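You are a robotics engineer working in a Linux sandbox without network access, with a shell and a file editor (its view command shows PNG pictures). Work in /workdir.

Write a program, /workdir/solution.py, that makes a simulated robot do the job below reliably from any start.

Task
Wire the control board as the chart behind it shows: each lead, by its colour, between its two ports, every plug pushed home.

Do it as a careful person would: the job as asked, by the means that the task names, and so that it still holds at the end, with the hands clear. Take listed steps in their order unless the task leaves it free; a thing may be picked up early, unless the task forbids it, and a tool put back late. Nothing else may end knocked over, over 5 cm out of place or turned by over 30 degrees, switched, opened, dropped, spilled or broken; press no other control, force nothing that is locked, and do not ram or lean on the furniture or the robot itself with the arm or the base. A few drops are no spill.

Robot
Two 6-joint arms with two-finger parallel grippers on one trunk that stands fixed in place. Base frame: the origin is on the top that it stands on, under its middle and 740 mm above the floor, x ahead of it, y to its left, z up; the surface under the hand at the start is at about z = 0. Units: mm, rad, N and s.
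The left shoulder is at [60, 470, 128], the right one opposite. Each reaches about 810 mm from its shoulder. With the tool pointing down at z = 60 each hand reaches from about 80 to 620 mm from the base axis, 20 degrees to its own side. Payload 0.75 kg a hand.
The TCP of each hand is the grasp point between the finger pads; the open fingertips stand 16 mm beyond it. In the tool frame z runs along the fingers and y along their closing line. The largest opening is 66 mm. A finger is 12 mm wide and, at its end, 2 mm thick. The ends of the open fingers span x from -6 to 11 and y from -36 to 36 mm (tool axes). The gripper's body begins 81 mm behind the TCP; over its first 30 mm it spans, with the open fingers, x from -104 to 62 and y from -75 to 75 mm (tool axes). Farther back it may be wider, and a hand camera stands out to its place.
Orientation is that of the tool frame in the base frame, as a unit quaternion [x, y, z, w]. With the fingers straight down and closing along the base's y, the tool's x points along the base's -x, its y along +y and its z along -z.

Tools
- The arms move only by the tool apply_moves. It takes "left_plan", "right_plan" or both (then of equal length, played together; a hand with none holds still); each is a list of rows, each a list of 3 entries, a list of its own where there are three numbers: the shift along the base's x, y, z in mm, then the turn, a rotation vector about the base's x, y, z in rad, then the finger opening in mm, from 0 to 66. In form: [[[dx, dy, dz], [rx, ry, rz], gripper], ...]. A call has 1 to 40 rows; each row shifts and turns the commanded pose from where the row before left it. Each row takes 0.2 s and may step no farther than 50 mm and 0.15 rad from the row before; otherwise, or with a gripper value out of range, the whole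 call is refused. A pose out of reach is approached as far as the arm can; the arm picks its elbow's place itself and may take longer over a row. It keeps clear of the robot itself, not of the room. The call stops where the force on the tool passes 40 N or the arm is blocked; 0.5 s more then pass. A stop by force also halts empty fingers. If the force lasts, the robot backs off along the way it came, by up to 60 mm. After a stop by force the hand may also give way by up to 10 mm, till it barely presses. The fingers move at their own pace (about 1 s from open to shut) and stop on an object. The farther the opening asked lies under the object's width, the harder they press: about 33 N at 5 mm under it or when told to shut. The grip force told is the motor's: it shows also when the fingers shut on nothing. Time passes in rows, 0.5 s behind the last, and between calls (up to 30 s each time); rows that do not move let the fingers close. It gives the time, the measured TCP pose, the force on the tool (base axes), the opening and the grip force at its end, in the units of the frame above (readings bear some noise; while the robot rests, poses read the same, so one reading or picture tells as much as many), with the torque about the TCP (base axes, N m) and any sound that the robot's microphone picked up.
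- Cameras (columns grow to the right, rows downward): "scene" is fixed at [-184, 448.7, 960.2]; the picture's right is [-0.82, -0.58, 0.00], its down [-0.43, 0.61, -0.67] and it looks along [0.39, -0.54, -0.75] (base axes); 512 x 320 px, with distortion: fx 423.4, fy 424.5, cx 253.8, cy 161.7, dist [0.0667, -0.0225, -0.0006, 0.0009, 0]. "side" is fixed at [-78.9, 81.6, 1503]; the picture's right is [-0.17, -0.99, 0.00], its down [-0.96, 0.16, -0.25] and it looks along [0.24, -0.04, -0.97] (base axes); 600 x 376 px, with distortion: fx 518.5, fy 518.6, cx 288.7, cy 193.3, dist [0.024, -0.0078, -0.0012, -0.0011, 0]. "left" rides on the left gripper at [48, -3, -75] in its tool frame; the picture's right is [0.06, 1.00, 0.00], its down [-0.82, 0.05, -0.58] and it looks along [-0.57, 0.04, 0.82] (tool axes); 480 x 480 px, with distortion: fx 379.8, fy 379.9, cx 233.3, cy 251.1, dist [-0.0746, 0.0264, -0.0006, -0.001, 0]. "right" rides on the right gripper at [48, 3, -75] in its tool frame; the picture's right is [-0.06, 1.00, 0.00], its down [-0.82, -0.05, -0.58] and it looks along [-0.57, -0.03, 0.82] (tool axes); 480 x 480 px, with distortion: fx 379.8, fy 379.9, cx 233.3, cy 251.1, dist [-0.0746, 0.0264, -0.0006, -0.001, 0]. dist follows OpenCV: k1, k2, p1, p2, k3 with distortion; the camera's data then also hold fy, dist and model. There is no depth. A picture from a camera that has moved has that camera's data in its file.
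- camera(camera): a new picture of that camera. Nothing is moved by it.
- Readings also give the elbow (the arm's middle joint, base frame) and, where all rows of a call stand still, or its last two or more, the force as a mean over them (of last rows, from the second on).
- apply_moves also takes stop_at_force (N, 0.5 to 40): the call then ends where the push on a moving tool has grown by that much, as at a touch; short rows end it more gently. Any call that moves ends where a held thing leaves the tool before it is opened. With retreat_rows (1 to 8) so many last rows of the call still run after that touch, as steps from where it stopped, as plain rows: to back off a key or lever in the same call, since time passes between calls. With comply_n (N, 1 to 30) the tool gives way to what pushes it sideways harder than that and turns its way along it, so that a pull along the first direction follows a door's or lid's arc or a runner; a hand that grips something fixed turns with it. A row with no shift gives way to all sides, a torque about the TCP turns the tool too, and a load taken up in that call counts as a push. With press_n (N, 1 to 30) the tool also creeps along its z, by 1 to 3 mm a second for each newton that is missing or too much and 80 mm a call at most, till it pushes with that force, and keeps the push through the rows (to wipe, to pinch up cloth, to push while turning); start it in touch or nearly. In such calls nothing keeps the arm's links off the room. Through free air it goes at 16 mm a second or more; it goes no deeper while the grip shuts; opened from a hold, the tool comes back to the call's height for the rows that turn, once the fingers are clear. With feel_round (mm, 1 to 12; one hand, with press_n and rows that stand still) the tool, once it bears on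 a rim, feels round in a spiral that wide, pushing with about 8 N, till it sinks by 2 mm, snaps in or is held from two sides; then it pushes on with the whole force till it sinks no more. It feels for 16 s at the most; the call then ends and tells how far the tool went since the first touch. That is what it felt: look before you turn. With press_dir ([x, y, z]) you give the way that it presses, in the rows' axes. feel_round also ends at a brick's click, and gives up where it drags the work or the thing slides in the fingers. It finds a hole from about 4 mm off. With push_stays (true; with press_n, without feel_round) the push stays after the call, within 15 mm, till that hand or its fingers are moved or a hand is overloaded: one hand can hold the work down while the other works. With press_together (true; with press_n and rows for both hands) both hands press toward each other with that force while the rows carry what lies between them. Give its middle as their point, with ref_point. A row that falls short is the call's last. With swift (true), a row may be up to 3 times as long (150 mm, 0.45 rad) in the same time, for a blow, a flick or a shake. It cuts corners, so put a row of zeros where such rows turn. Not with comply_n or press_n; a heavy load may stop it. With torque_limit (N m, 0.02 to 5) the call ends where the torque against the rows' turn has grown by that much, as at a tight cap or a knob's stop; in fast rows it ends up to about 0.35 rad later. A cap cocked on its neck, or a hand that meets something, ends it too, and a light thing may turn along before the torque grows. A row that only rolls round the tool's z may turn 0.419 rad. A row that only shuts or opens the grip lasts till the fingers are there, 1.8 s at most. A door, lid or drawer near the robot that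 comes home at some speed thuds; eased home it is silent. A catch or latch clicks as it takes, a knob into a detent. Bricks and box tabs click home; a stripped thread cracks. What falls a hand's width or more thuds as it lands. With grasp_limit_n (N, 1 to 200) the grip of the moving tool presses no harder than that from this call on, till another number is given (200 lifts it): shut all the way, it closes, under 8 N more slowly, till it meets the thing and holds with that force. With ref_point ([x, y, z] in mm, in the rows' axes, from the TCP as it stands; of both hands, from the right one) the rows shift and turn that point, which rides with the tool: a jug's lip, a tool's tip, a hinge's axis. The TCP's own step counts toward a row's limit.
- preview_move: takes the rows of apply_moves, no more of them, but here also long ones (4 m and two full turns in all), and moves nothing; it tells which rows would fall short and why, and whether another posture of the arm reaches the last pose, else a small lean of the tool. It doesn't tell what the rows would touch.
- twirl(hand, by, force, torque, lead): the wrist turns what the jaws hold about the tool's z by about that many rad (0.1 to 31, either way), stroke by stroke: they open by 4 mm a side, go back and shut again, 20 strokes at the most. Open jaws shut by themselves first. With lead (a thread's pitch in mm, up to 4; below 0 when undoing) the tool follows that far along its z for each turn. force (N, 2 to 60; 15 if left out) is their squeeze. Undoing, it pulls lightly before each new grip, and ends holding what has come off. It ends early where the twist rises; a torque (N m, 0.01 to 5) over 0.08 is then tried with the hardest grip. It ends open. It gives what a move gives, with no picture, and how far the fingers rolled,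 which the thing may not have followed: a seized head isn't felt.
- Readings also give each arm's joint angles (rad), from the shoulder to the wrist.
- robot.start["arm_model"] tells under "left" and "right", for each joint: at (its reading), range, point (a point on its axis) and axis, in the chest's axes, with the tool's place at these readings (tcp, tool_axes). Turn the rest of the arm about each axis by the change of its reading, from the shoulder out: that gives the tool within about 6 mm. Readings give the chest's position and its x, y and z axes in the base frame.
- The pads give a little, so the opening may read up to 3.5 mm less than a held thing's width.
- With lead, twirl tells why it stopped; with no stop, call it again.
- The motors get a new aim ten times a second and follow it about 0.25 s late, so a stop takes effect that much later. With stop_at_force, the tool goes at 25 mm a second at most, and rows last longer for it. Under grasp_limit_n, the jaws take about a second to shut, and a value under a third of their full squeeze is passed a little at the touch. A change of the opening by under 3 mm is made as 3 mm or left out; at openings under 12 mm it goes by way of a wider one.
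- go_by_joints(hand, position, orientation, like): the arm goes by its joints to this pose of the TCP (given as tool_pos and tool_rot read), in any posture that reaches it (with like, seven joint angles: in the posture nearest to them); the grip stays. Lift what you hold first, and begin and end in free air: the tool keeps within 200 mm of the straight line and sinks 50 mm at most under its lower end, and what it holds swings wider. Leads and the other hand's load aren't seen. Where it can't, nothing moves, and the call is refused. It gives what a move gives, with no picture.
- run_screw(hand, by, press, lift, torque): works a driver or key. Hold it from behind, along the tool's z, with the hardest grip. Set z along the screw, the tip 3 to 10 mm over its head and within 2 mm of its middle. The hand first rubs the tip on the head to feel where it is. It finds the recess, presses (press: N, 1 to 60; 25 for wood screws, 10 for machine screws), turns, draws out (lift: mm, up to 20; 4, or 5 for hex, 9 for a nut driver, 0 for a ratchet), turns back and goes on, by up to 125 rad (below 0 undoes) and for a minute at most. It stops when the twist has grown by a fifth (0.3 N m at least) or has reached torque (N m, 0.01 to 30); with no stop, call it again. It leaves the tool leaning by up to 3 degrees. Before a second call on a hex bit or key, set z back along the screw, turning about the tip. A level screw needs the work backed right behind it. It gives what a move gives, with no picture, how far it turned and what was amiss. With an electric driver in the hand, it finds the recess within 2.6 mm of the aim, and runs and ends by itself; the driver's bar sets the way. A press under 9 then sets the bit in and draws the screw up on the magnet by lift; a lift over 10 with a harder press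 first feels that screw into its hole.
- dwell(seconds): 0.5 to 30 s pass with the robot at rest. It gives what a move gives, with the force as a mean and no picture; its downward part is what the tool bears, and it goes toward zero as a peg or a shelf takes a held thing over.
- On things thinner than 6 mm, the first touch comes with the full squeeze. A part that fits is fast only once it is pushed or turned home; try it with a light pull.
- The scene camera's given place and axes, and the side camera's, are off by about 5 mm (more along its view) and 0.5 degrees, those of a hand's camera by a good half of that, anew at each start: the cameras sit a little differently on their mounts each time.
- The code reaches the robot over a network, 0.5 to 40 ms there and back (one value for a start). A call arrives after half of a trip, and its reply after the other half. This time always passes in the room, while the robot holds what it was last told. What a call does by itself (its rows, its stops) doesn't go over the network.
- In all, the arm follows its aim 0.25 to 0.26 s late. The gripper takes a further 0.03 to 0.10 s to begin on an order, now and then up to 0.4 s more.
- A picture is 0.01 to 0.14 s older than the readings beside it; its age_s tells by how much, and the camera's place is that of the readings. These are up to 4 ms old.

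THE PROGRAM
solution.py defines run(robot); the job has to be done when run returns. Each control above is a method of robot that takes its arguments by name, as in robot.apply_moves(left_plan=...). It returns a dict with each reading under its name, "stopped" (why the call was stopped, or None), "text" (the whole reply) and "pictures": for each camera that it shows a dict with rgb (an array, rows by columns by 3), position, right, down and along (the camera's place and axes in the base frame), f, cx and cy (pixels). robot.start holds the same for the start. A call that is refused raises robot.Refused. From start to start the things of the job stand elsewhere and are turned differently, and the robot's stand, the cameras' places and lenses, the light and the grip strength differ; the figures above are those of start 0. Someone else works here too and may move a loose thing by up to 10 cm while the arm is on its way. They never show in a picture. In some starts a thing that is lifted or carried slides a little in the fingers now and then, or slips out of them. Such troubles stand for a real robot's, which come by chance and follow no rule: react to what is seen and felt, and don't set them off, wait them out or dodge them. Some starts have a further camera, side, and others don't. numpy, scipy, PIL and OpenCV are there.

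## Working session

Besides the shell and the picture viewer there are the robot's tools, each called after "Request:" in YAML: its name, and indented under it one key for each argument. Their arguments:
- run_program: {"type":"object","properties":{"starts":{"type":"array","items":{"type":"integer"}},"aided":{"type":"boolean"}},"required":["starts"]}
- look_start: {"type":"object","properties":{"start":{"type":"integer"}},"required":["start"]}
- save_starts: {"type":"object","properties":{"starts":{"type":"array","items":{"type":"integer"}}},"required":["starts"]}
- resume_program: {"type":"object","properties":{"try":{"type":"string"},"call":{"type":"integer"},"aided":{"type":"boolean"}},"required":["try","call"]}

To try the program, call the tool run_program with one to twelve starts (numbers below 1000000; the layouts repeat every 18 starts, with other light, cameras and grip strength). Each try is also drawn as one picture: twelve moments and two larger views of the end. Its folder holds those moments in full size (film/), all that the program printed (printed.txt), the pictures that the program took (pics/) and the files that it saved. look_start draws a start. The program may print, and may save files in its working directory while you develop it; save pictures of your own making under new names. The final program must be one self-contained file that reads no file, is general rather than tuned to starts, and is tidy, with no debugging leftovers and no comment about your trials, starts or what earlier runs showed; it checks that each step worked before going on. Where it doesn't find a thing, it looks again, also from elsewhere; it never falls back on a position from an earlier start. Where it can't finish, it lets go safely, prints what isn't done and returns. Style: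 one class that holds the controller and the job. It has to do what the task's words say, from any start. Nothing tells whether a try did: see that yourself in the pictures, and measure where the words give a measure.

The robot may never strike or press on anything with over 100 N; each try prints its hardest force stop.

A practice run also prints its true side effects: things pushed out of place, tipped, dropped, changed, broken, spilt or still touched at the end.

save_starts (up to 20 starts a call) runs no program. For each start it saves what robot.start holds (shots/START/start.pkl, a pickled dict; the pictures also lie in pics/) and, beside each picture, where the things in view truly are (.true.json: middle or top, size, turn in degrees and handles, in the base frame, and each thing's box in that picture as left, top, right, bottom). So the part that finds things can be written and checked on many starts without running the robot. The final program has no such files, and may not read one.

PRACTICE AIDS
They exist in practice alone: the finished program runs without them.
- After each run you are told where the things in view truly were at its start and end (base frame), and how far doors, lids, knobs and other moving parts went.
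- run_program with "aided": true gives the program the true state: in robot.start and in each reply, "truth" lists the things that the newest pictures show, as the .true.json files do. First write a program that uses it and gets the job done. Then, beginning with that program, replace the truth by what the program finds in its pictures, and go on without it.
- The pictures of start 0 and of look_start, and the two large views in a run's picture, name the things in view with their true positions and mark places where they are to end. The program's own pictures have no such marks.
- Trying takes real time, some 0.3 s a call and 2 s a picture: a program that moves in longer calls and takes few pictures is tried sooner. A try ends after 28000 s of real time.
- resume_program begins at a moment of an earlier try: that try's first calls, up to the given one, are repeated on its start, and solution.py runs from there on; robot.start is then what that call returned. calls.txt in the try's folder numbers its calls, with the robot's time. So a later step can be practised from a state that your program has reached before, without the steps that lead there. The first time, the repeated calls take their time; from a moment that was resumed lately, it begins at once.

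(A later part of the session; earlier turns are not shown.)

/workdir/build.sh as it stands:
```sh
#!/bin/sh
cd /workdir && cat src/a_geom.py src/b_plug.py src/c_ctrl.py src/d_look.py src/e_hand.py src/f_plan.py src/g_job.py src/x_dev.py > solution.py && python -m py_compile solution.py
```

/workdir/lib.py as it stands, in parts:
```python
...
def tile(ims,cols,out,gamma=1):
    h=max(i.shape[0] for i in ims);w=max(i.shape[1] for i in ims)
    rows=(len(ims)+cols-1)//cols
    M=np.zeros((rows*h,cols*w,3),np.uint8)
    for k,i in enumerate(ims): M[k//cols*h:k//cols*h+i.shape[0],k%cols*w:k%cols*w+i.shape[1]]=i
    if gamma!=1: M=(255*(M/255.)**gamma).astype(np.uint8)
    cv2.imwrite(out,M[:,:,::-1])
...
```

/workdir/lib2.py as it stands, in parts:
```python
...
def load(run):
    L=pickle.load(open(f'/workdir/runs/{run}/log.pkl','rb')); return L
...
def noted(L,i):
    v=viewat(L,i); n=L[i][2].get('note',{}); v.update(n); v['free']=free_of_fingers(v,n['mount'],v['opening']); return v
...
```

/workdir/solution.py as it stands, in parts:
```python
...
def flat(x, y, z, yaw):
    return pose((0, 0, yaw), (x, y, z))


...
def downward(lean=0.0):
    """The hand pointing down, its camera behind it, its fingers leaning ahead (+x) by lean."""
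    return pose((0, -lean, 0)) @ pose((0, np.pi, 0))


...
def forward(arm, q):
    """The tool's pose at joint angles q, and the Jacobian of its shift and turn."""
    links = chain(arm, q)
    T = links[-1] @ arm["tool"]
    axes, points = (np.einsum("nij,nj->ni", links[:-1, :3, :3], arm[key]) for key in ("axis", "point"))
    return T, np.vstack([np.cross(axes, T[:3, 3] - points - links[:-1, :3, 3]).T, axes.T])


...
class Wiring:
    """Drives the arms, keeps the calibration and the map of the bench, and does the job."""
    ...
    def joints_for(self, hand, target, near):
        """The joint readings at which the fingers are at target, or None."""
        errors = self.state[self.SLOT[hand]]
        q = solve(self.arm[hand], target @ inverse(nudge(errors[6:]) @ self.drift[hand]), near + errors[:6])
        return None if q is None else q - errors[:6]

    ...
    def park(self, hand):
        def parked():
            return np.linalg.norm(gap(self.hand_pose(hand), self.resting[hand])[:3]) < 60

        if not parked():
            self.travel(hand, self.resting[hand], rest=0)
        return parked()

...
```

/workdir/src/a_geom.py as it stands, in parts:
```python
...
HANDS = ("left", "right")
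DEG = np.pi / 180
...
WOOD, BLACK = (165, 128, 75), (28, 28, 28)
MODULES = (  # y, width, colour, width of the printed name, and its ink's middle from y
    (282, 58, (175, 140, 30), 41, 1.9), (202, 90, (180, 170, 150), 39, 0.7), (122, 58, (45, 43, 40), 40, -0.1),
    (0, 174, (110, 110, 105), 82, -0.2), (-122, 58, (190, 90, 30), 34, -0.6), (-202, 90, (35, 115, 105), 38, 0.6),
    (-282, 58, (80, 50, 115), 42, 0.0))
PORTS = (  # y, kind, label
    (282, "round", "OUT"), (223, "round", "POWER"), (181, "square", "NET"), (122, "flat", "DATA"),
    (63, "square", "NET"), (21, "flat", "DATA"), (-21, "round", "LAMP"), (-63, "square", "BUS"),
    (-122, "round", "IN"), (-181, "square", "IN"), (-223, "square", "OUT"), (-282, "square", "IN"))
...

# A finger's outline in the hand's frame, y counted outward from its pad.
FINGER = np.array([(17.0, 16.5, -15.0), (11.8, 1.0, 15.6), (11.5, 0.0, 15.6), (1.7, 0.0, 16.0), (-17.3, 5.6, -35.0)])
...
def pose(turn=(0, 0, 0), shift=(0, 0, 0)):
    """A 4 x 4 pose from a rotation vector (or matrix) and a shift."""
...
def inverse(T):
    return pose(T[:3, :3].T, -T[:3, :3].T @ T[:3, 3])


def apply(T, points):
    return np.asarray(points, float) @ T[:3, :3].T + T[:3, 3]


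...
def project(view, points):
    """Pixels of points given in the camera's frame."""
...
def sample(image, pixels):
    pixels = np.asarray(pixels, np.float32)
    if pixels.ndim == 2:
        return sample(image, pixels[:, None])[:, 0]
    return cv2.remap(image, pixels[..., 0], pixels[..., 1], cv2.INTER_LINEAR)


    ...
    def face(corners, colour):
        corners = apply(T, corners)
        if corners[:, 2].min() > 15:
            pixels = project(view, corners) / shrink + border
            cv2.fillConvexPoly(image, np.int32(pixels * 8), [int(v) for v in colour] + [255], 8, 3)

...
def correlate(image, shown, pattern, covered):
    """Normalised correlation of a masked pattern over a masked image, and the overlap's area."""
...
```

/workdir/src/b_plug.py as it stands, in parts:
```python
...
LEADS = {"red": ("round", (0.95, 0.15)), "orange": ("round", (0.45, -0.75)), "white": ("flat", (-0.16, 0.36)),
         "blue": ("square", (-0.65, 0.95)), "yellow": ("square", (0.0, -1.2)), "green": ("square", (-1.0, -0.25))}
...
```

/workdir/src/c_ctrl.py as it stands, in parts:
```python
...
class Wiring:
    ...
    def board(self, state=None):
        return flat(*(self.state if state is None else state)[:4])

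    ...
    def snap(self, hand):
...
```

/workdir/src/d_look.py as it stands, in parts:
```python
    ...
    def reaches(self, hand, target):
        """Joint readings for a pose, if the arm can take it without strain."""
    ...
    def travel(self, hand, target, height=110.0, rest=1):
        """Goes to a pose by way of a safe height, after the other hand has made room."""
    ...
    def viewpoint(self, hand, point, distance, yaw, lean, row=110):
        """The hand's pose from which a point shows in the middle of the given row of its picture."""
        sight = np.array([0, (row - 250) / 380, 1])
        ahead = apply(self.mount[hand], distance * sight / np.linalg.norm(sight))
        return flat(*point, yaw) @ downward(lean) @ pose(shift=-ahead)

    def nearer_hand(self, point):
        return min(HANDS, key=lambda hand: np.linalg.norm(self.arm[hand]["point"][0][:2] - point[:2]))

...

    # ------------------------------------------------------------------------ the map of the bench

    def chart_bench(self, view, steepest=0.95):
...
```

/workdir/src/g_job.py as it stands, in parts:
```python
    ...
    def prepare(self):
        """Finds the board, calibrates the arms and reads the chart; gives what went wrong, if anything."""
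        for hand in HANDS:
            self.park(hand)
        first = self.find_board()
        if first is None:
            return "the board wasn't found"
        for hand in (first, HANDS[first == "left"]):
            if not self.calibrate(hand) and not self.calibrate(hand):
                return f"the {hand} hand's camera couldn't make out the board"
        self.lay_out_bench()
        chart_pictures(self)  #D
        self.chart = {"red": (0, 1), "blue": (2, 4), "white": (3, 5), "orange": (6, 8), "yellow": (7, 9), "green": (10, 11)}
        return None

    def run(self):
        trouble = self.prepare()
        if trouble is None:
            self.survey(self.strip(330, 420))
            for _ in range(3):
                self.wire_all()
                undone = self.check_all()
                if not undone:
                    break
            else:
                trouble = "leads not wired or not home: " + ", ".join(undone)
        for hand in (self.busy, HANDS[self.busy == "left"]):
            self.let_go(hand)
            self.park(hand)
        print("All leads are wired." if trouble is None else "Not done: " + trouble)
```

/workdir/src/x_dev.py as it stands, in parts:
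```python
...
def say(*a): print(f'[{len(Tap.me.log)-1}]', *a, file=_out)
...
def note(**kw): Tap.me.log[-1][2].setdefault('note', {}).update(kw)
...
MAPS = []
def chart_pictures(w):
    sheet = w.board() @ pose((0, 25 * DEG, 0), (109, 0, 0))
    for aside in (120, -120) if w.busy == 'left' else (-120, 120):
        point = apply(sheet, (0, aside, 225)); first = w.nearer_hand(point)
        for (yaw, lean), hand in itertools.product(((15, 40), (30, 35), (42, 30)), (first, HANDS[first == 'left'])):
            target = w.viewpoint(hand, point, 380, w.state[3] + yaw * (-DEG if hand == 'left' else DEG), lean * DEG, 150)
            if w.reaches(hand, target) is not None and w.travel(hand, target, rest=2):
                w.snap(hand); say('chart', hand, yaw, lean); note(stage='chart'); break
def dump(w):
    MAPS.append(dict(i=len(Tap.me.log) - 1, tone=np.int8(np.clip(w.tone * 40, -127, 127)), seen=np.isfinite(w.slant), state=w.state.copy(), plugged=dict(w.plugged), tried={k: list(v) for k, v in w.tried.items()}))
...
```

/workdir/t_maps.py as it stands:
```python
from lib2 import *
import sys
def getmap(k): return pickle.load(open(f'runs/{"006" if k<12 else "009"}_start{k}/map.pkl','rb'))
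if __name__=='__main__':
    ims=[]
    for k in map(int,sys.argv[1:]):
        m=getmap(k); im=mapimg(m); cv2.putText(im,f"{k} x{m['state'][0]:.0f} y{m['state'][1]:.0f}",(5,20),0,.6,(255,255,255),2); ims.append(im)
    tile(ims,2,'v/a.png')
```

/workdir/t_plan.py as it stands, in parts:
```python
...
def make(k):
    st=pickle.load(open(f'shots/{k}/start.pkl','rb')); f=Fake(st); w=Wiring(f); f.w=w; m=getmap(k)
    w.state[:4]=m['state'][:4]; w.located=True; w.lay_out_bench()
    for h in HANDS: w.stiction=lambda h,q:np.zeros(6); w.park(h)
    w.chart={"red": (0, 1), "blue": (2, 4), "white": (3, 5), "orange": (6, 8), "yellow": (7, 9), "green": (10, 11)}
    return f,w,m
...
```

```bash
cd /workdir && cat lib2.py t_plan.py t_plan2.py t_chart0.py sm.sh lg.sh; ls runs | tail -30; ls runs/015_start5
```

```text
import pickle,cv2,numpy as np,sys
from lib import tile,zoom
np.set_printoptions(suppress=True,linewidth=220,precision=2)
G={'say':lambda *a:None,'note':lambda **k:None,'dump':lambda w:None}
exec(''.join(open('/workdir/src/'+f).read() for f in ('a_geom.py','b_plug.py','c_ctrl.py','d_look.py','e_hand.py','f_plan.py','g_job.py')),G); globals().update(G)
def find_wood(rgb):
    """The logarithm of the bench's colour in a picture."""
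    colours = np.log(rgb[::4, ::4].reshape(-1, 3) + 4.0)
    red, blue = colours[:, 0] - colours[:, 1], colours[:, 2] - colours[:, 1]
    wooden = (np.abs(red - 0.22) < 0.2) & (np.abs(blue + 0.46) < 0.22) & (colours[:, 1] > 4.0)
    return np.median(colours[wooden], 0) if wooden.sum() > 100 else np.log(WOOD)


def degs(z): return np.r_[z[:3], np.degrees(z[3:])]
def load(run):
    L=pickle.load(open(f'/workdir/runs/{run}/log.pkl','rb')); return L
def dec(p): return dict(p,rgb=cv2.imdecode(p['rgb'],1))
def viewat(L,i):
    name,kw,r=L[i]; h=kw['camera']; v=dec(r['pictures'][h]); v['hand']=h
    j=i
    while h+'_gripper_width' not in L[j][2]: j-=1
    v['rd']=L[j][2]; v['opening']=v['rd'][h+'_gripper_width']; v['truth']=r.get('truth')
    g=cv2.GaussianBlur(v['rgb'].astype(np.float32),(0,0),.7); v['root']=np.sqrt(g); v['log']=np.log(g+12); v['tone']=(np.log(g+4)-find_wood(v['rgb'])).astype(np.float32)
    return v
def mount0(st,h): return inverse(pose(Rotation.from_quat(st[h+'_tool_rot']).as_matrix(),st[h+'_tool_pos']))@camera_pose(st['pictures'][h])
def overlay(v,T,col,s=4,found=None,half=90):
    o=outline(v,T,LEADS[col][0],2.0); c=np.clip(o[:,3:5].mean(0).astype(int),half,480-half); x0,y0=c-half
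    im=zoom(v['rgb'],s,(x0,y0,x0+2*half,y0+2*half))
    for p in o[:,3:5]: cv2.circle(im,tuple(np.int32((p-[x0,y0]+.5)*s)),1,(0,255,255),-1)
    if found is not None:
        for p in found[:,3:5]: cv2.circle(im,tuple(np.int32((p-[x0,y0]+.5)*s)),2,(255,0,255),1)
    return im
def mapimg(m,x0=-340,x1=60,y0=-470,y1=430):
    B=flat(*m['state'][:4]); xs=np.arange(x1,x0,-1.); ys=np.arange(y1,y0,-1.)
    P=apply(B,np.stack([*np.meshgrid(xs,ys,indexing='ij'),np.zeros((len(xs),len(ys)))],-1))
    px=np.stack([P[...,1]-MAP_Y[0],P[...,0]-MAP_X[0]],-1)
    im=np.clip(np.exp(m['tone'].astype(np.float32))*np.array(WOOD),0,255); im[~np.isfinite(m['slant'])]=0
    return sample(im,px).astype(np.uint8)
def noted(L,i):
    v=viewat(L,i); n=L[i][2].get('note',{}); v.update(n); v['free']=free_of_fingers(v,n['mount'],v['opening']); return v
def show(run,idx,out='v/a.png',cols=4,s=2,half=110,rois=True):
    L=load(run); ims=[]
    for i in idx:
        v=noted(L,i)
        if 'plug' in v and rois: im=overlay(v,v['plug'],v['col'],s,find_outline(v,v['plug'],v['col'],2),half)
        else: im=cv2.resize(v['rgb'],(2*half*s,)*2,interpolation=cv2.INTER_AREA)
        cv2.putText(im,f"{i} {v.get('stage','')}",(3,14),0,.5,(255,255,0)); ims.append(im)
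    tile(ims,cols,out)
import gzip
def maps(run):
    M=pickle.load(gzip.open(f'/workdir/runs/{run}/maps.pkl.gz'))
    for m in M: m['tone']=m['tone'].astype(np.float32)/40; m['slant']=np.where(m['seen'],.5,np.inf)
    return M
def showmaps(run,idx,out='v/a.png',cols=2,s=1.0,**kw):
    M=maps(run); ims=[]
    for m in M:
        if idx is None or m['i'] in idx:
            im=mapimg(m,**kw); im=cv2.resize(im,None,fx=s,fy=s,interpolation=cv2.INTER_AREA); cv2.putText(im,f"{run} {m['i']}",(3,14),0,.5,(255,255,0)); ims.append(im)
    if out: tile(ims,cols,out)
    return ims
def wiring_at(run,i):
    st=load(run)[0][2]; st=dict(st,pictures={c:dec(p) for c,p in st['pictures'].items()})
    class R: start=st
    w=Wiring(R); m=[m for m in maps(run) if m['i']==i][0]
    w.state=m['state']; w.located=True; w.lay_out_bench(); w.tone=m['tone']; w.slant=m['slant']; w.plugged=dict(m['plugged']); w.tried=m.get('tried',w.tried)
    w.chart={"red": (0, 1), "blue": (2, 4), "white": (3, 5), "orange": (6, 8), "yellow": (7, 9), "green": (10, 11)}; w.take_stock(); return w
def ov(run,idx,s=2,half=100,plain=False):
    L=load(run); ims=[]
    for i in idx:
        while L[i][0]!='camera': i-=1
        v=noted(L,i)
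        if 'plug' in v and not plain: im=overlay(v,v['plug'],v['col'],s,find_outline(v,v['plug'],v['col'],2),half)
        else: im=cv2.resize(v['rgb'],(2*half*s,)*2,interpolation=cv2.INTER_AREA)
        cv2.putText(im,f"{run[4:]} {i} {v.get('stage','')}",(3,14),0,.5,(255,255,0)); ims.append(im)
    return ims
from lib2 import *
import lib2,time,sys
from t_maps import getmap
class Fake:
    """kinematic stand-in"""
    def __init__(s,st): s.start=st; s.r=dict(st); s.n=0; s.rows=0
    def apply_moves(s,**kw):
        for h in HANDS:
            if h+'_plan' in kw:
                q=np.zeros(7); q[s.w.arm[h]['real']]=s.w.aim[h]; s.r[h+'_joint angles']=q.tolist(); s.r[h+'_gripper_width']=kw[h+'_plan'][-1][2]; s.rows+=len(kw[h+'_plan'])+2.5
        s.r['stopped']=None; s.r['text']=''; return dict(s.r)
    def camera(s,camera):
        s.n+=1; p=dict(s.start['pictures'][camera]); p['rgb']=np.zeros_like(p['rgb'])+np.uint8(WOOD); return dict(pictures={camera:p})
def make(k):
    st=pickle.load(open(f'shots/{k}/start.pkl','rb')); f=Fake(st); w=Wiring(f); f.w=w; m=getmap(k)
    w.state[:4]=m['state'][:4]; w.located=True; w.lay_out_bench()
    for h in HANDS: w.stiction=lambda h,q:np.zeros(6); w.park(h)
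    w.chart={"red": (0, 1), "blue": (2, 4), "white": (3, 5), "orange": (6, 8), "yellow": (7, 9), "green": (10, 11)}
    return f,w,m
if __name__=='__main__':
    ims=[]
    for k in map(int,sys.argv[1:]):
        f,w,m=make(k); t=time.time(); pts=[]; o=w.overlook
        def ov(p,*a):
            v=o(p,*a); pts.append((p,v is not None)); return v
        w.overlook=ov; w.survey(w.strip(330,420))
        print(k,'pics',f.n,'t',f.rows*.2,'cpu',round(time.time()-t,1),'unseen',(w.strip(330,420)&w.bench&(w.slant>1)).sum(),'fails',sum(not g for _,g in pts))
        im=mapimg(dict(state=w.state,tone=w.tone-np.minimum(w.slant,1)[...,None],slant=w.slant))
        for j,(p,g) in enumerate(pts):
            b=apply(inverse(w.board()),p); cv2.putText(im,str(j),(int(430-b[1]),int(60-b[0])),0,.7,(0,255,0) if g else (255,0,0),2)
        ims.append(cv2.resize(im,None,fx=.5,fy=.5))
    tile(ims,3,'v/a.png')
from t_plan import *
def px(w,p):
    b=apply(inverse(w.board()),np.asarray(p)); return (int(430-b[1]),int(60-b[0]))
def arrow(w,im,T,c,th=1): cv2.arrowedLine(im,px(w,apply(T,(-BODY,0,0))),px(w,T[:3,3]),c,th,tipLength=.3)
def draw(w,im,col):
    room=w.room(col); loops=w.loops(); t=time.time()
    for T in w.loose[col]:
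        arrow(w,im,T,(0,0,0))
    cost,a=w.cheapest(w.wirings(col,room,loops),w.can_wire)
    if cost>DETOUR+30:
        c2,b=w.cheapest(w.shifts(col,room,loops),w.can_shift)
        if c2+DETOUR<cost:
            _,hand,hold,size,g,st,goal=b
            cv2.polylines(im,[np.int32([px(w,T[:3,3]) for T in st])],False,(255,0,0),2); arrow(w,im,goal,(255,0,0),2)
            return f'{col}:SHIFT {hand[0]} {size[0]} c{c2:.0f}/{cost:.0f} {time.time()-t:.1f}s'
    if a:
        _,hand,plug,slew,port,st,tail=a
        cv2.polylines(im,[np.int32([px(w,T[:3,3]) for T in st])],False,(255,0,255) if hand=='left' else (0,255,255),1); arrow(w,im,tail,(255,255,255))
        return f'{col}:{hand[0]}{port} c{cost:.0f} s{slew/DEG:.0f}'
    return f'{col}:NOWAY({len(w.loose[col])})'
if __name__=='__main__':
    ims=[]
    for a in sys.argv[1:]:
        if ':' in a:
            run,i=a.split(':'); w=wiring_at(run,int(i)); m=dict(state=w.state,tone=w.tone,slant=w.slant)
            col=[l.split()[2] for l in open(f'runs/{run}/out.txt') if l.startswith(f'[{i}] LEAD')]; order=col
        else:
            f,w,m=make(int(a)); w.tone=m['tone'].astype(np.float32); w.slant=m['slant'].astype(float); w.take_stock()
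            order=sorted(w.chart,key=w.urgency); print(a,[(c,round(w.urgency(c)),len(w.loose[c])) for c in order])
        im=mapimg(m).copy(); t=time.time()
        print('  ',a,[draw(w,im,c) for c in order],round(time.time()-t,1)); cv2.putText(im,a,(5,20),0,.6,(255,255,255),2); ims.append(im if len(sys.argv)<8 else cv2.resize(im,None,fx=.6,fy=.6,interpolation=cv2.INTER_AREA))
    tile(ims,2 if len(ims)<7 else 3,'v/a.png')
from lib2 import *
from scipy.optimize import minimize
def rect(v,x0,lean,ys,ss):
    Y,S=np.meshgrid(ys,ss); P=np.stack([x0+S*np.sin(lean),Y,S*np.cos(lean)],-1)
    c=apply(inverse(v['eye'])@v['board'],P); px=project(v,c)
    return sample(v['rgb'],px),(sample(v['free'],px)>.99)&(c[...,2]>30)
if __name__=='__main__':
  ims=[]
  for run in ('014_start0','014_start2','014_start3','014_start9','014_start13','014_start16'):
    L=load(run); idx=[i for i,l in enumerate(L[:42]) if l[0]=='camera']
    st=L[idx[-1]][2]['note']['state']
    s0=dict(L[0][2],pictures={c:dec(p) for c,p in L[0][2]['pictures'].items()})
    class R: start=s0
    w=Wiring(R); w.state=st; V=[]
    for i in idx:
        v=viewat(L,i); h=v['hand']; m=[L[j][2]['note']['mount'] for j in idx if L[j][1]['camera']==h][-1]
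        q=np.array(v['rd'][h+'_joint angles'])[w.arm[h]['real']]; v['eye']=w.modelled(h,q)@m; v['board']=w.board(); v['free']=free_of_fingers(v,m,v['opening']); V.append(v)
    ys=np.arange(260,-260,-2.); ss=np.arange(200,90,-2.)
    def cost(p):
        I,M=zip(*[rect(v,p[0],p[1]*DEG,ys,ss) for v in V]); I=np.float32(I); M=np.array(M)
        H=np.log(I[...,0]+10)-np.log(I[...,2]+10); n=M.sum(0); mean=(H*M).sum(0)/np.maximum(n,1)
        return (((H-mean)**2*M).sum(0)[n>1].sum())/(n[n>1]-1).sum()
    best=min((cost((x,l)),x,l) for x in range(40,160,8) for l in range(0,40,5))
    r=minimize(cost,best[1:],method='Nelder-Mead',options=dict(xatol=.3,fatol=1e-5)); print(run,st[:4],r.x,r.fun)
    I,M=zip(*[rect(v,r.x[0],r.x[1]*DEG,np.arange(330,-330,-1.),np.arange(300,40,-1.)) for v in V]); I=np.float32(I); M=np.array(M)[...,None]
    ims.append(np.uint8((I*M).sum(0)/np.maximum(M.sum(0),1)))
  tile(ims,2,'v/a.png')
#!/bin/bash
# summary of a try's log: one line per step
python3 - "$@" <<'P'
import sys,re
line=''
for l in open(f'runs/{sys.argv[1]}/out.txt'):
    l=re.sub(r'\s+',' ',l.replace('array(','')).strip(); m=re.match(r'\[(\d+)\] (.*)',l)
    if not m: print(l[:150]); continue
    i,t=m.groups()
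    t=re.sub(r'-?\d+\.\d*',lambda x:str(round(float(x.group()))) if t.startswith(('LEAD','WIRE','SHIFT')) else x.group(),t)
    if t.startswith('LEAD'): print(line); line=f'[{i}] '+re.sub(r'[\[\],)]','',t[5:]).replace('  ',' '); n=0
    elif t.startswith(('WIRE','SHIFT')): line+=' | '+t.split('[')[0].strip()
    elif t.startswith('marks'): line+=' P'
    elif t.startswith('plugged'): a=t.replace('[ ','[').split(); line+=f' p{a[1]}:{a[2]}:{a[3][1:]}'
    elif t.startswith(('gripped','pinched')): line+=' g'+t.split()[1]
    elif t.startswith(('not ','no cable','no route','NO WAY','blocked','END','CRASH','!!','*')): line+=' S' if t=='!! heard: snap' else ' <'+t[:60]+'>'
print(line)
P
#!/bin/bash
awk -F'[][]' -v a=$2 -v b=$3 '$2>=a && $2<=b' runs/$1/out.txt | sed -e 's/array(//g' -e 's/  */ /g' | cut -c1-${4:-100}
009_start17
010_start2
010_start3
011_start0
011_start12
011_start14
011_start17
011_start7
012_start0
012_start13
012_start14
012_start17
012_start2
012_start7
013_start0
013_start13
013_start16
013_start2
013_start3
013_start9
014_start0
014_start13
014_start16
014_start2
014_start3
014_start9
015_start10
015_start3
015_start5
015_start9
calls.txt
film
film.png
log.pkl
maps.pkl.gz
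out.txt
pics
printed.txt
solution.py
```

```bash
cd /workdir && cat > t_chart1.py <<'E'
from lib2 import *
ims=[];rs=[]
for run in ('015_start3','015_start5','015_start9','015_start10'):
    L=load(run); idx=[i for i,l in enumerate(L[:70]) if l[0]=='camera' and l[2].get('note',{}).get('stage')=='chart']
    print(run,idx,[l for l in open(f'runs/{run}/out.txt') if 'chart' in l])
    for i in idx:
        v=noted(L,i); ims.append(cv2.resize(v['rgb'],(320,320),interpolation=cv2.INTER_AREA))
        sheet=v['board']@pose((0,25*DEG,0),(109,0,0))
        P=apply(sheet,np.stack([np.zeros((330,640)),*np.meshgrid(np.arange(320,-320,-1.),np.arange(400,70,-1.))],-1))
        px=project(v,apply(inverse(v['eye']),P)); rs.append(sample(v['rgb'],px)*(sample(v['free'],px)>.99)[...,None])
tile(rs,2,'v/a.png')
E
python3 t_chart1.py; ./sm.sh 015_start3; ./sm.sh 015_start10
```

```text
015_start3 [40, 42] ['[40] chart right 15 40\n', '[42] chart right 15 40\n']
015_start5 [40, 42] ['[40] chart right 15 40\n', '[42] chart right 15 40\n']
015_start9 [37, 40] ['[37] chart left 15 40\n', '[40] chart right 15 40\n']
015_start10 [39, 42] ['[39] chart left 15 40\n', '[42] chart right 15 40\n']

[62] green -64 -394 -96 -34 -107 78 t 113 | WIRE 89 right 11 0 g14.9 P P S p11:1.0:0.6
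[107] green -29 -103 43 t 166 | WIRE 128 right 10 0 g14.9 P S p10:0.86:0.6
[142] white -68 376 97 -37 81 -83 t 211 | WIRE 99 right 5 24 g14.9 P S p5:0.8:-0.3
[181] white -177 208 109 t 270 | WIRE 68 right 3 0 g14.9 P S p3:0.93:0.2
[222] orange -55 22 85 -60 -272 -95 t 327 | SHIFT 62 right 5 425 g2.5
[240] orange -150 -27 115 -54 -286 -83 t 365 | WIRE 70 right 6 0 g11.5 P S p6:0.96:0.7
[272] orange -80 -208 -59 t 407 | WIRE 101 right 8 0 g11.5 P S p8:0.47:1.4
[305] red -34 294 67 -145 22 -113 t 456 | WIRE 75 left 0 0 g11.2 P S p0:0.88:-0.1
[343] red -171 81 -107 t 510 | WIRE 67 left 1 0 g11.2 P P S p1:0.82:0.7
[390] yellow -96 -24 85 -96 -305 -95 t 573 | SHIFT 99 right 5 inf g2.8
[406] yellow -121 -288 -95 -93 -8 85 t 604 | WIRE 67 right 7 0 g14.9 P S p7:1.0:0.3
[439] yellow -158 -245 -95 t 646 | WIRE 46 right 9 0 g14.9 P S p9:1.0:0.4
[477] blue -231 -60 -83 -283 233 97 t 697 | WIRE 122 right 4 0 g14.9 P S p4:1.0:0.1
[515] blue -256 177 139 t 753 | SHIFT 42 right 16 inf g14.9
[535] blue -197 219 103 t 799 | WIRE 75 left 2 -12 g14.9 P S p2:1.0:0.1 p0:0.86:-0. p1:0.85:0.4 p2:1.0:0.2 p3:0.98:0.3 p4:1.0:0.1 p5:0.76:-0.1 p6:0.98:0.7 p7:1.0:0.3 p8:0.43:1.7 p8:0.46:1.2 p9:0.98:0.3 p10:0.87:0.4 p11:1.0:0.5 <END t 885.7 snaps 12 [0, 1, 2, 3, 4, 5, 6, 7, 8, 9, 10, 11]>

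[68] red -70 368 96 -32 78 -84 t 145 | WIRE 94 left 0 0 g11.6 P P p0:1.0:-3.9 S p0:0.96:1.
[135] red -32 90 -60 t 227 | WIRE 137 left 1 0 g11.2 P S p1:0.96:0.9
[173] white -40 -32 -90 -55 263 90 t 273 | WIRE 127 right 5 0 g14.9 P S p5:0.82:0.3
[208] white -94 197 48 t 321 | WIRE 47 left 3 0 g14.9 P S p3:1.0:0.2
[245] orange -139 39 102 -77 -243 -84 t 376 | WIRE 62 right 6 0 g11.2 P P S p6:1.0:0.6
[294] orange -90 -230 -72 t 435 | WIRE 49 right 8 0 g11.2 P S p8:0.51:1.7
[331] green -140 -321 -90 -139 -31 84 t 486 | WIRE 64 right 11 0 g14.9 P S p11:0.12:-7.9 p11:0.97:-0.
[366] green -180 -101 102 t 531 | WIRE 56 right 10 0 g14.9 P S p10:0.9:0.5
[405] yellow -170 -191 -72 -276 78 108 t 579 | WIRE 74 right 9 0 g14.9 P S p9:1.0:0.5
[438] yellow -246 -51 132 t 619 | SHIFT 57 right 5 inf g2.6
[454] yellow -266 -85 138 t 652 | WIRE 69 right 7 0 g14.9 P S p7:1.0:0.5
[492] blue -223 -48 -72 -312 233 102 t 707 | SHIFT 31 right 16 inf g14.9
[513] blue -149 37 -24 -324 252 102 t 758 | WIRE 123 left 4 0 g14.9 P S p4:1.0:0.2
[547] blue -268 161 144 t 796 | SHIFT 62 right 5 inf g2.0
[565] blue -241 208 132 t 836 | SHIFT 44 left 16 inf g14.9
[583] blue -210 228 114 t 870 | WIRE 84 left 2 -24 g14.9 P S p2:1.0:0.1 p0:0.98:1. p1:0.9:0.7 p2:1.0:0.1 p3:1.0:0.2 p4:1.0:0.2 p5:0.79:0.2 p6:1.0:0.6 p7:1.0:0.4 p8:0.48:1.7 p9:1.0:0.4 p10:0.94:0.3 p11:1.0:-0.1 <END t 947.4 snaps 12 [0, 1, 2, 3, 4, 5, 6, 7, 8, 9, 10, 11]>
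```

View /workdir/v/a.png

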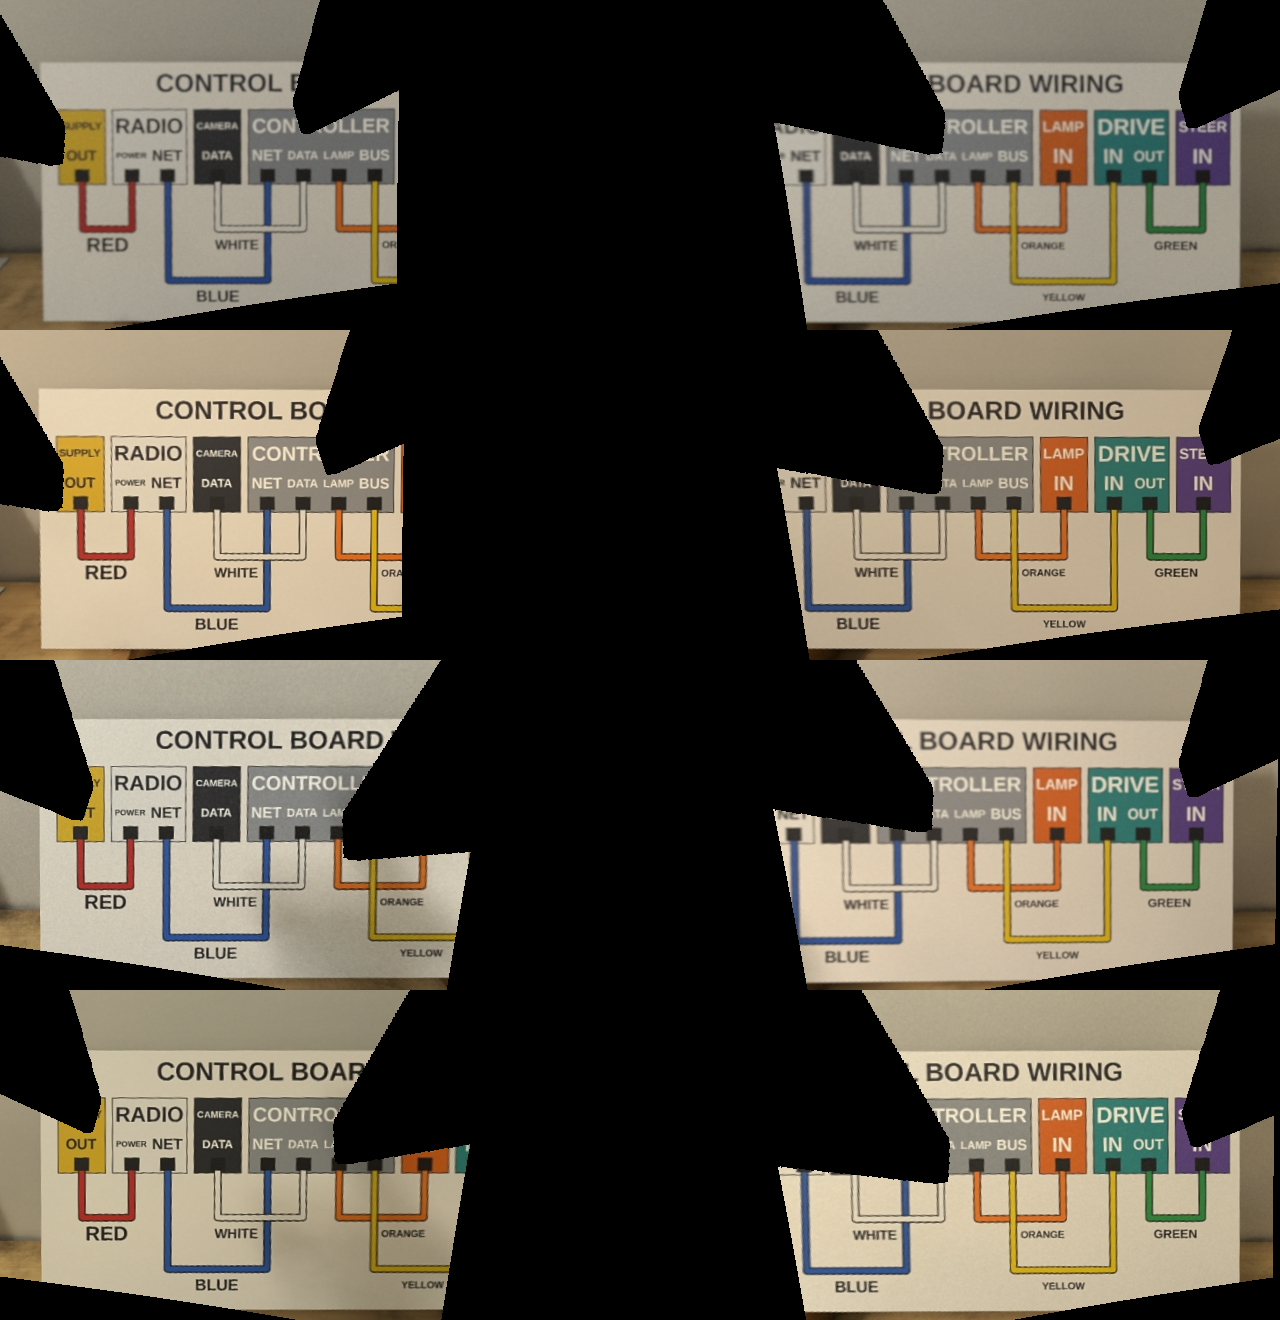

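```bash
cd /workdir && cp -r src src_015 && python3 - <<'E'
s=open('src/a_geom.py').read()
s+='''

# ---------------------------------------------------------------------------- the chart

def read_lines(view, sheet):
    """The tone, against the paper's, of the line that leaves each port of the chart; None for those not shown.

    The sheet's frame lies at the middle of its foot; the drawing is found by the modules' boxes.
    """
    ups, ys, leeway = np.arange(185, 300), np.arange(-275, 276), 30
    pattern = np.full((len(ups), len(ys), 3), 200.0)
    for y, width, colour, _, _ in MODULES:
        pattern[np.ix_(np.abs(ups - 254) < 37, np.abs(ys - CHART_SCALE * y) < CHART_SCALE * width / 2)] = colour
    for y, _, _ in PORTS:
        pattern[np.ix_(np.abs(ups - 225) < 7, np.abs(ys - CHART_SCALE * y) < 7)] = BLACK
    y, up = np.meshgrid(*(np.arange(axis[0] - leeway, axis[-1] + leeway + 1) for axis in (ys, ups)))
    pixels = project(view, apply(inverse(view["eye"]) @ sheet, np.stack([0 * y, y, up], -1)))
    shown = sample(view["free"], pixels) > 0.99
    score, area = correlate(sample(view["root"], pixels), shown, np.sqrt(pattern), np.ones(pattern.shape[:2]))
    row, column = np.unravel_index(np.argmax(score * (area > 8000)), score.shape)
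    band, shown = sample(view["log"], pixels)[row:row + 24], shown[row:row + 24].all(0)
    lines = []
    for y, _, _ in PORTS:
        middle = column + int(CHART_SCALE * y - ys[0])
        profile = np.median(band[:, middle - 20:middle + 21], 0)
        tone = cv2.blur((profile - np.percentile(profile, 70, 0))[None], (3, 1))[0, 14:27]
        seen = score[row, column] > 0.6 and shown[middle - 20:middle + 21].all()
        lines.append(tone[np.ptp(tone, axis=1).argmax()] if seen else None)
    return lines
'''
s=s.replace('''# A finger's outline in''','''# The chart leans back behind the board and shows it at this scale.
CHART_FOOT, CHART_LEAN, CHART_SCALE = 109.0, 25 * DEG, 0.85

# A finger's outline in''')
open('src/a_geom.py','w').write(s)
E
cat > t_chart2.py <<'E'
from lib2 import *
for run in ('015_start3','015_start5','015_start9','015_start10'):
    L=load(run); idx=[i for i,l in enumerate(L[:70]) if l[0]=='camera' and l[2].get('note',{}).get('stage')=='chart']
    for i in idx:
        v=noted(L,i); r=read_lines(v,v['board']@pose((0,CHART_LEAN,0),(CHART_FOOT,0,0)))
        print(run[4:],i,' '.join(f'{k}:{t[0]-t[1]:.2f},{t[2]-t[1]:.2f}' for k,t in enumerate(r) if t is not None))
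E
python3 t_chart2.py
```

```text
start3 40 0:0.82,-0.03 1:0.85,-0.02 2:-0.36,0.55 3:-0.01,0.01 4:-0.43,0.58 5:-0.01,0.02 6:0.56,-0.77 7:0.12,-1.31
start3 42 3:-0.01,0.01 4:-0.28,0.49 5:-0.01,0.02 6:0.50,-0.53 7:0.11,-0.96 8:0.52,-0.60 9:0.11,-1.09 10:-0.73,-0.46 11:-0.75,-0.48
start5 40 0:0.88,-0.02 1:0.90,-0.02 2:-0.38,0.56 3:-0.02,0.02 4:-0.44,0.59 5:-0.01,0.02 6:0.54,-0.83 7:0.12,-1.42
start5 42 3:-0.01,0.02 4:-0.34,0.52 5:-0.01,0.02 6:0.49,-0.61 7:0.11,-1.05 8:0.52,-0.68 9:0.11,-1.21 10:-0.75,-0.48 11:-0.79,-0.50
start9 37 0:0.98,-0.03 1:1.00,-0.03 2:-0.45,0.59 3:-0.01,0.01 4:-0.45,0.59 5:-0.01,0.01
start9 40 3:-0.01,0.02 4:-0.31,0.50 5:-0.02,0.02 6:0.49,-0.55 7:0.11,-0.98 8:0.51,-0.63 9:0.11,-1.13 10:-0.74,-0.48 11:-0.76,-0.49
start10 39 0:1.01,-0.05 1:1.01,-0.05 2:-0.46,0.60 3:-0.01,0.02 4:-0.47,0.59 5:-0.01,0.02 6:0.52,-0.75 7:0.11,-1.14 8:0.51,-0.71
start10 42 2:-0.31,0.50 3:-0.01,0.02 6:0.50,-0.62 7:0.11,-1.08 8:0.52,-0.68 9:0.11,-1.20 10:-0.77,-0.49 11:-0.81,-0.51
```

```bash
cd /workdir && python3 - <<'E'
s=open('src/a_geom.py').read()
s=s.replace('''    """The tone, against the paper's, of the line that leaves each port of the chart; None for those not shown.
''','''    """The colour of the line that leaves each port of the chart, for those that the picture shows.
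''')
s=s.replace('''    lines = []
    for y, _, _ in PORTS:
        middle''','''    lines = {}
    for port, (y, _, _) in enumerate(PORTS):
        middle''')
s=s.replace('''        seen = score[row, column] > 0.6 and shown[middle - 20:middle + 21].all()
        lines.append(tone[np.ptp(tone, axis=1).argmax()] if seen else None)
''','''        red, green, blue = tone[np.ptp(tone, axis=1).argmax()]
        miss, colour = min((np.hypot(red - green - ink[0], blue - green - ink[1]), each) for each, ink in INKS.items())
        if score[row, column] > 0.6 and shown[middle - 20:middle + 21].all() and miss < 0.45:
            lines[port] = colour
''')
s=s.replace('''CHART_FOOT, CHART_LEAN, CHART_SCALE = 109.0, 25 * DEG, 0.85
''','''CHART_FOOT, CHART_LEAN, CHART_SCALE = 109.0, 25 * DEG, 0.85
INKS = {  # the hues of its lines against the paper: logarithms of red and of blue over green
    "red": (0.9, 0.0), "orange": (0.52, -0.68), "white": (0.0, 0.0), "blue": (-0.38, 0.55), "yellow": (0.11, -1.15),
    "green": (-0.76, -0.48)}
''')
open('src/a_geom.py','w').write(s)
s=open('src/d_look.py').read()
s=s.replace('''    # ------------------------------------------------------------------------ the map of the bench
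''','''    def face(self, point):
        """Takes a picture of a point behind the board, with whichever hand gets there."""
        first = self.nearer_hand(point)
        for (yaw, lean), hand in itertools.product(((15, 40), (30, 35), (42, 30)), (first, HANDS[first == "left"])):
            target = self.viewpoint(hand, point, 380, self.state[3] + yaw * (-DEG if hand == "left" else DEG), lean * DEG, 150)
            if self.reaches(hand, target) is not None and self.travel(hand, target, rest=2):
                return self.snap(hand)
        return None

    def read_chart(self):
        """Looks at the chart from one place after the other, till it has shown two fitting ports for each lead."""
        sheet, lines = self.board() @ pose((0, CHART_LEAN, 0), (CHART_FOOT, 0, 0)), {}
        for aside in np.array([120, -120, 0, 200, -200, -60, 60]) * (1 if self.busy == "left" else -1):
            view = self.face(apply(sheet, (0, aside, 225)))
            lines.update(read_lines(view, sheet) if view else {})
            say('chart', aside, lines); note(stage='chart')  #D
            chart = {colour: [port for port in sorted(lines) if lines[port] == colour and PORTS[port][1] == kind]
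                     for colour, (kind, _) in LEADS.items()}
            if all(len(ports) == 2 for ports in chart.values()):
                self.chart = chart
                return True
        return False

    # ------------------------------------------------------------------------ the map of the bench
''')
open('src/d_look.py','w').write(s)
s=open('src/g_job.py').read()
a=s.index("        chart_pictures(self)"); b=s.index("    def run(self)")
s=s[:a]+'''        return None if self.read_chart() else "the chart couldn't be read"

'''+s[b:]
open('src/g_job.py','w').write(s)
s=open('src/x_dev.py').read()
a=s.index("def chart_pictures"); b=s.index("def dump(w)")
open('src/x_dev.py','w').write(s[:a]+s[b:])
E
sed -i "s/' '.join(f'{k}.*$/r)/" t_chart2.py; python3 t_chart2.py; grep -n "meet" runs/015_start5/out.txt | cut -c1-230; grep -rl "preview" runs/*/calls.txt | head; cat build.sh
```

```text
start3 40 {0: 'red', 1: 'red', 2: 'blue', 3: 'white', 4: 'blue', 5: 'white', 6: 'orange', 7: 'yellow'}
start3 42 {3: 'white', 4: 'blue', 5: 'white', 6: 'orange', 7: 'yellow', 8: 'orange', 9: 'yellow', 10: 'green', 11: 'green'}
start5 40 {0: 'red', 1: 'red', 2: 'blue', 3: 'white', 4: 'blue', 5: 'white', 6: 'orange', 7: 'yellow'}
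start5 42 {3: 'white', 4: 'blue', 5: 'white', 6: 'orange', 7: 'yellow', 8: 'orange', 9: 'yellow', 10: 'green', 11: 'green'}
start9 37 {0: 'red', 1: 'red', 2: 'blue', 3: 'white', 4: 'blue', 5: 'white'}
start9 40 {3: 'white', 4: 'blue', 5: 'white', 6: 'orange', 7: 'yellow', 8: 'orange', 9: 'yellow', 10: 'green', 11: 'green'}
start10 39 {0: 'red', 1: 'red', 2: 'blue', 3: 'white', 4: 'blue', 5: 'white', 6: 'orange', 7: 'yellow', 8: 'orange'}
start10 42 {2: 'blue', 3: 'white', 6: 'orange', 7: 'yellow', 8: 'orange', 9: 'yellow', 10: 'green', 11: 'green'}
198:[470]       !! right OOR: row 16 (row 16: the arm would meet the robot's body; short by 8.0 mm and 0.0 rad)
201:[476]       !! right OOR: row 2 (row 2: the arm would meet the robot's body; short by 5.0 mm and 0.0 rad)
205:[484]       !! right OOR: row 1 (row 1: the arm would meet the robot's body; short by 9.0 mm and 0.017 rad)
209:[488]       !! right OOR: row 19 (row 19: the arm would meet the robot's body; short by 5.0 mm and 0.0 rad)
212:[491]       !! right OOR: row 17 (row 17: the arm would meet the robot's body; short by 9.0 mm and 0.0 rad)
307:[732]       !! right OOR: row 4 (row 4: the arm would meet the robot's body; short by 9.0 mm and 0.0 rad)
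311:[739]       !! right OOR: row 1 (row 1: the arm would meet the robot's body; short by 6.0 mm and 0.0 rad)
318:[763]       !! right OOR: row 2 (row 2: the arm would meet the robot's body; short by 6.0 mm and 0.0 rad)
332:[818]       !! right OOR: row 1 (row 1: the arm would meet the robot's body; short by 7.0 mm and 0.017 rad)
runs/007_start0/calls.txt
#!/bin/sh
cd /workdir && cat src/a_geom.py src/b_plug.py src/c_ctrl.py src/d_look.py src/e_hand.py src/f_plan.py src/g_job.py src/x_dev.py > solution.py && python -m py_compile solution.py
```

```bash
cd /workdir && cat > src/e9.py <<'E'


def run(robot):
    w = Wiring(robot); R = []
    for h in HANDS: w.park(h)
    for hand, bearings, leans, heights in (('right', (-15, 20, 55, 90), (15, 0, 30), (16, 70, 140)), ('left', (-30,), (15,), (16,))):
        sh = w.arm[hand]['point'][0]; side = 1 if hand == 'left' else -1
        for b, lean, z, yaw in itertools.product(bearings, leans, heights, range(-180, 180, 20)):
            if (lean != 15 and (b != 20 or z == 140)) or (z != 16 and b != 20): continue
            def at(r): return flat(sh[0] + r * np.cos(b * DEG), sh[1] + r * np.sin(b * DEG), z, (b + yaw) * DEG) @ downward(lean * DEG)
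            q = w.joints_for(hand, at(330), np.array([-side * b * DEG, 0.2, 1.5, 0, 1.3, side * yaw * DEG]))
            if q is None: continue
            poses = [forward(w.arm[hand], a)[0] for a in np.linspace(w.aim[hand], q, 8)] + [at(r) for r in range(322, 70, -8)]
            rows = [[s[:3].tolist(), s[3:].tolist(), 66.0] for s in map(gap, poses, poses[1:])]
            try: t = robot.preview_move(**{hand + '_plan': rows})['text']
            except robot.Refused as e: t = 'REFUSED ' + str(e)
            R.append((hand, b, lean, z, yaw, poses, q, t))
    _pickle.dump(R, open('prev.pkl', 'wb')); print(len(R), R[5][-1][:600])
E
cat src/{a_geom,b_plug,c_ctrl,d_look,e_hand,f_plan,g_job,x_dev,e9}.py > solution.py && python -m py_compile solution.py
```

```text
(no output)
```

Request:
run_program:
  starts: [5]
  aided: true

```text
start 5: the program ran to its end; ended at 8 s after 189 calls; force stops 0; side effects: none; picture: runs/016_start5/film.png
truly, at the start (base frame, mm): red lead middle [242.0, 37.0, 3.0]; red plug middle [239.0, 168.0, 6.0], turned 1.0 degrees; red plug middle [246.0, -94.0, 6.0], turned -179.0 degrees; blue lead middle [122.0, -15.0, 3.0]; blue plug middle [164.0, 110.0, 7.0], turned -19.0 degrees; blue plug middle [79.0, -141.0, 7.0], turned 161.0 degrees; white lead middle [294.0, 56.0, 3.0]; white plug middle [285.0, 186.0, 6.0], turned 4.0 degrees; white plug middle [304.0, -74.0, 6.0], turned -176.0 degrees; orange lead middle [323.0, -319.0, 4.0]; orange plug middle [339.0, -188.0, 6.0], turned -3.0 degrees; orange plug middle [324.0, -449.0, 6.0], turned 177.0 degrees; yellow lead middle [288.0, -431.0, 3.0]; yellow plug middle [329.0, -305.0, 7.0], turned -18.0 degrees; yellow plug middle [246.0, -557.0, 7.0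], turned 162.0 degrees; green lead middle [202.0, -339.0, 3.0]
truly, at the end (base frame, mm): red lead middle [242.0, 37.0, 3.0]; red plug middle [239.0, 168.0, 6.0], turned 1.0 degrees; red plug middle [246.0, -94.0, 6.0], turned -179.0 degrees; blue lead middle [122.0, -15.0, 3.0]; blue plug middle [164.0, 110.0, 7.0], turned -19.0 degrees; blue plug middle [79.0, -141.0, 7.0], turned 161.0 degrees; white lead middle [294.0, 56.0, 3.0]; white plug middle [285.0, 186.0, 6.0], turned 4.0 degrees; white plug middle [304.0, -74.0, 6.0], turned -176.0 degrees; orange lead middle [323.0, -319.0, 4.0]; orange plug middle [339.0, -188.0, 6.0], turned -3.0 degrees; orange plug middle [324.0, -449.0, 6.0], turned 177.0 degrees; yellow lead middle [288.0, -431.0, 3.0]; yellow plug middle [329.0, -305.0, 7.0], turned -18.0 degrees; yellow plug middle [246.0, -557.0, 7.0], turned 162.0 degrees; green lead middle [202.0, -339.0, 3.0]
187 right hand would fall short: row 24, 25, 26, 27, 28, 29, 30, 31, 32, 33, 34, 35, 36, 37, 38, 39 (row 24: the arm would meet the robot's body; short by 4.0 mm and 0.0 rad; no clear posture reaches the last pose from here)
```

```bash
cd /workdir && cat > t_prev.py <<'E'
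from t_plan import *
import re,collections
R=pickle.load(open('runs/016_start5/prev.pkl','rb'))
T=collections.defaultdict(dict)
for hand,b,lean,z,yaw,poses,q,t in R:
    m=re.search(r'\(row (\d+): ([^;]*); short by ([\d.]+)',t)
    if not m: T[hand,b,lean,z][yaw]='  ok'; continue
    k=int(m[1]); r=330-8*(k-7)+float(m[3])
    T[hand,b,lean,z][yaw]=(f'{r:3.0f}' if k>7 else '  -')+('b' if 'body' in m[2] else 'j' if 'joint' in m[2] else '?')
print(' '*22,' '.join(f'{y:4d}' for y in range(-180,180,20)))
for k,v in T.items(): print(f'{str(k):22s}',' '.join(v.get(y,'    ') for y in range(-180,180,20)))
print(set(re.search(r'\(row (\d+): ([^;]*);',r[-1])[2] for r in R if '(row' in r[-1]))
f,w,m=make(5); print(w.arm['right']['point'],w.arm['right']['axis'],w.arm['right']['range'],w.arm['right']['at'])
E
python3 t_prev.py
```

```text
                       -180 -160 -140 -120 -100  -80  -60  -40  -20    0   20   40   60   80  100  120  140  160
('right', -15, 15, 16)      132b 149b 167b 177b 188b 198b 188b 186b 200b 194b 178b 190b 190b 176b 174b 160b 139b
('right', 20, 15, 16)       139b 160b 175b 178b 183b 186b 178b 194b 197b 186b 186b 187b 177b 176b 167b 148b 132b
('right', 20, 15, 70)       135b 150b 160b 162b 167b 162b 151b 136b 130b 144b 160b 167b 164b 160b 154b 139b 124b
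('right', 20, 15, 140)        ok   ok   ok  83b  94b  96b  90b  81b   ok   ok  84b  82b  79b   ok   ok   ok   ok
('right', 20, 0, 16)        155b 174b 182b 178b 178b 178b 166b 146b 138b 157b 175b 183b 177b 180b 179b 163b 157b
('right', 20, 0, 70)        138b 153b 162b 162b 162b 160b 146b 130b 127b 141b 154b 163b 162b 163b 157b 142b 128b
('right', 20, 30, 16)       132b 149b 166b 176b 198b 210b 200b 208b 213b 202b 207b 205b 184b 170b 154b 138b 121b
('right', 20, 30, 70)       138b 148b 158b 162b 171b 171b 158b 143b 153b 151b 167b 172b 165b 160b 152b 141b 127b
('right', 55, 15, 16)       127b 145b 167b 177b 178b 186b 186b 183b 198b 195b 180b 189b 182b 176b 174b 161b 141b
('right', 90, 15, 16)         -b   -b   -b   -b   -b   -b   -b   -b   -b   -b   -b   -b   -b   -b   -b   -b   -b
('left', -30, 15, 16)       130b 150b 170b 177b 179b 189b 185b 191b 198b 191b 182b 189b 180b 177b 172b 155b 135b
{"the arm would meet the robot's body"}
[[  60.19 -470.18   80.1 ]
 [  60.19 -470.18  128.1 ]
 [  71.88 -461.57  433.6 ]
 [ 222.64 -350.11  503.3 ]
 [ 297.92 -294.38  538.1 ]
 [ 297.42 -294.88  433.4 ]] [[ 0.    0.    1.  ]
 [-0.59  0.8   0.  ]
 [-0.59  0.8   0.  ]
 [ 0.75  0.56  0.35]
 [-0.59  0.8  -0.  ]
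 [-0.01 -0.   -1.  ]] [[-3.05  3.05]
 [-1.82  1.22]
 [ 0.03  3.11]
 [-3.05  3.05]
 [-1.83  2.2 ]
 [-3.05  3.05]] [ 0.64 -0.15  1.36 -0.    1.93  0.63]
```

```bash
cd /workdir && cat >> t_prev.py <<'E'
D=[(lean,z,yaw,float(v[:3]) if v[-1]=='b' else 60) for (h,b,lean,z),vs in T.items() if b!=90 for yaw,v in vs.items()]
rs=np.arange(260,50,-2.)
Rm=np.array([(flat(0,0,z,yaw*DEG)@downward(lean*DEG)) for lean,z,yaw,_ in D]); obs=np.array([d[3] for d in D])
def pred(p):
    pts=np.array([[p[0],0,p[1]],[p[2],p[3],p[4]],[p[2],-p[3],p[4]],[p[5],0,p[6]]]); Rr=np.array([p[7],p[8],p[8],p[9]])
    P=np.einsum('nij,kj->nki',Rm[:,:3,:3],pts)+Rm[:,None,:3,3]
    rad=Rr-p[11]*np.maximum(P[...,2]-p[10],0)   # cone above height
    r=-P[...,0]+np.sqrt(np.maximum(rad**2*(rad>0)-P[...,1]**2,0)); r[(rad<=np.abs(P[...,1]))]=60
    return np.maximum(r.max(1),60)
from scipy.optimize import differential_evolution
def cost(p):
    e=pred(p)-obs; return np.mean(np.where(e<0,e*e*6,e*e*np.where(obs>100,1,.15)))
r=differential_evolution(cost,[(30,90),(-130,-40),(-60,30),(30,90),(-140,-60),(-120,-20),(-160,-70),(50,160),(50,160),(50,160),(0,200),(0,2)],seed=1,maxiter=500,tol=1e-3)
e=pred(r.x)-obs; print(r.x,r.fun,e.min(),e.max(),e.std())
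E
python3 t_prev.py | tail -1
```

```text
[  32.59 -109.67   -1.85   33.86  -60.    -39.9  -106.92  136.84  153.34  130.78  113.5     1.11] 118.28204324166215 -16.373087284276664 36.4392319655509 7.995929461467021
```

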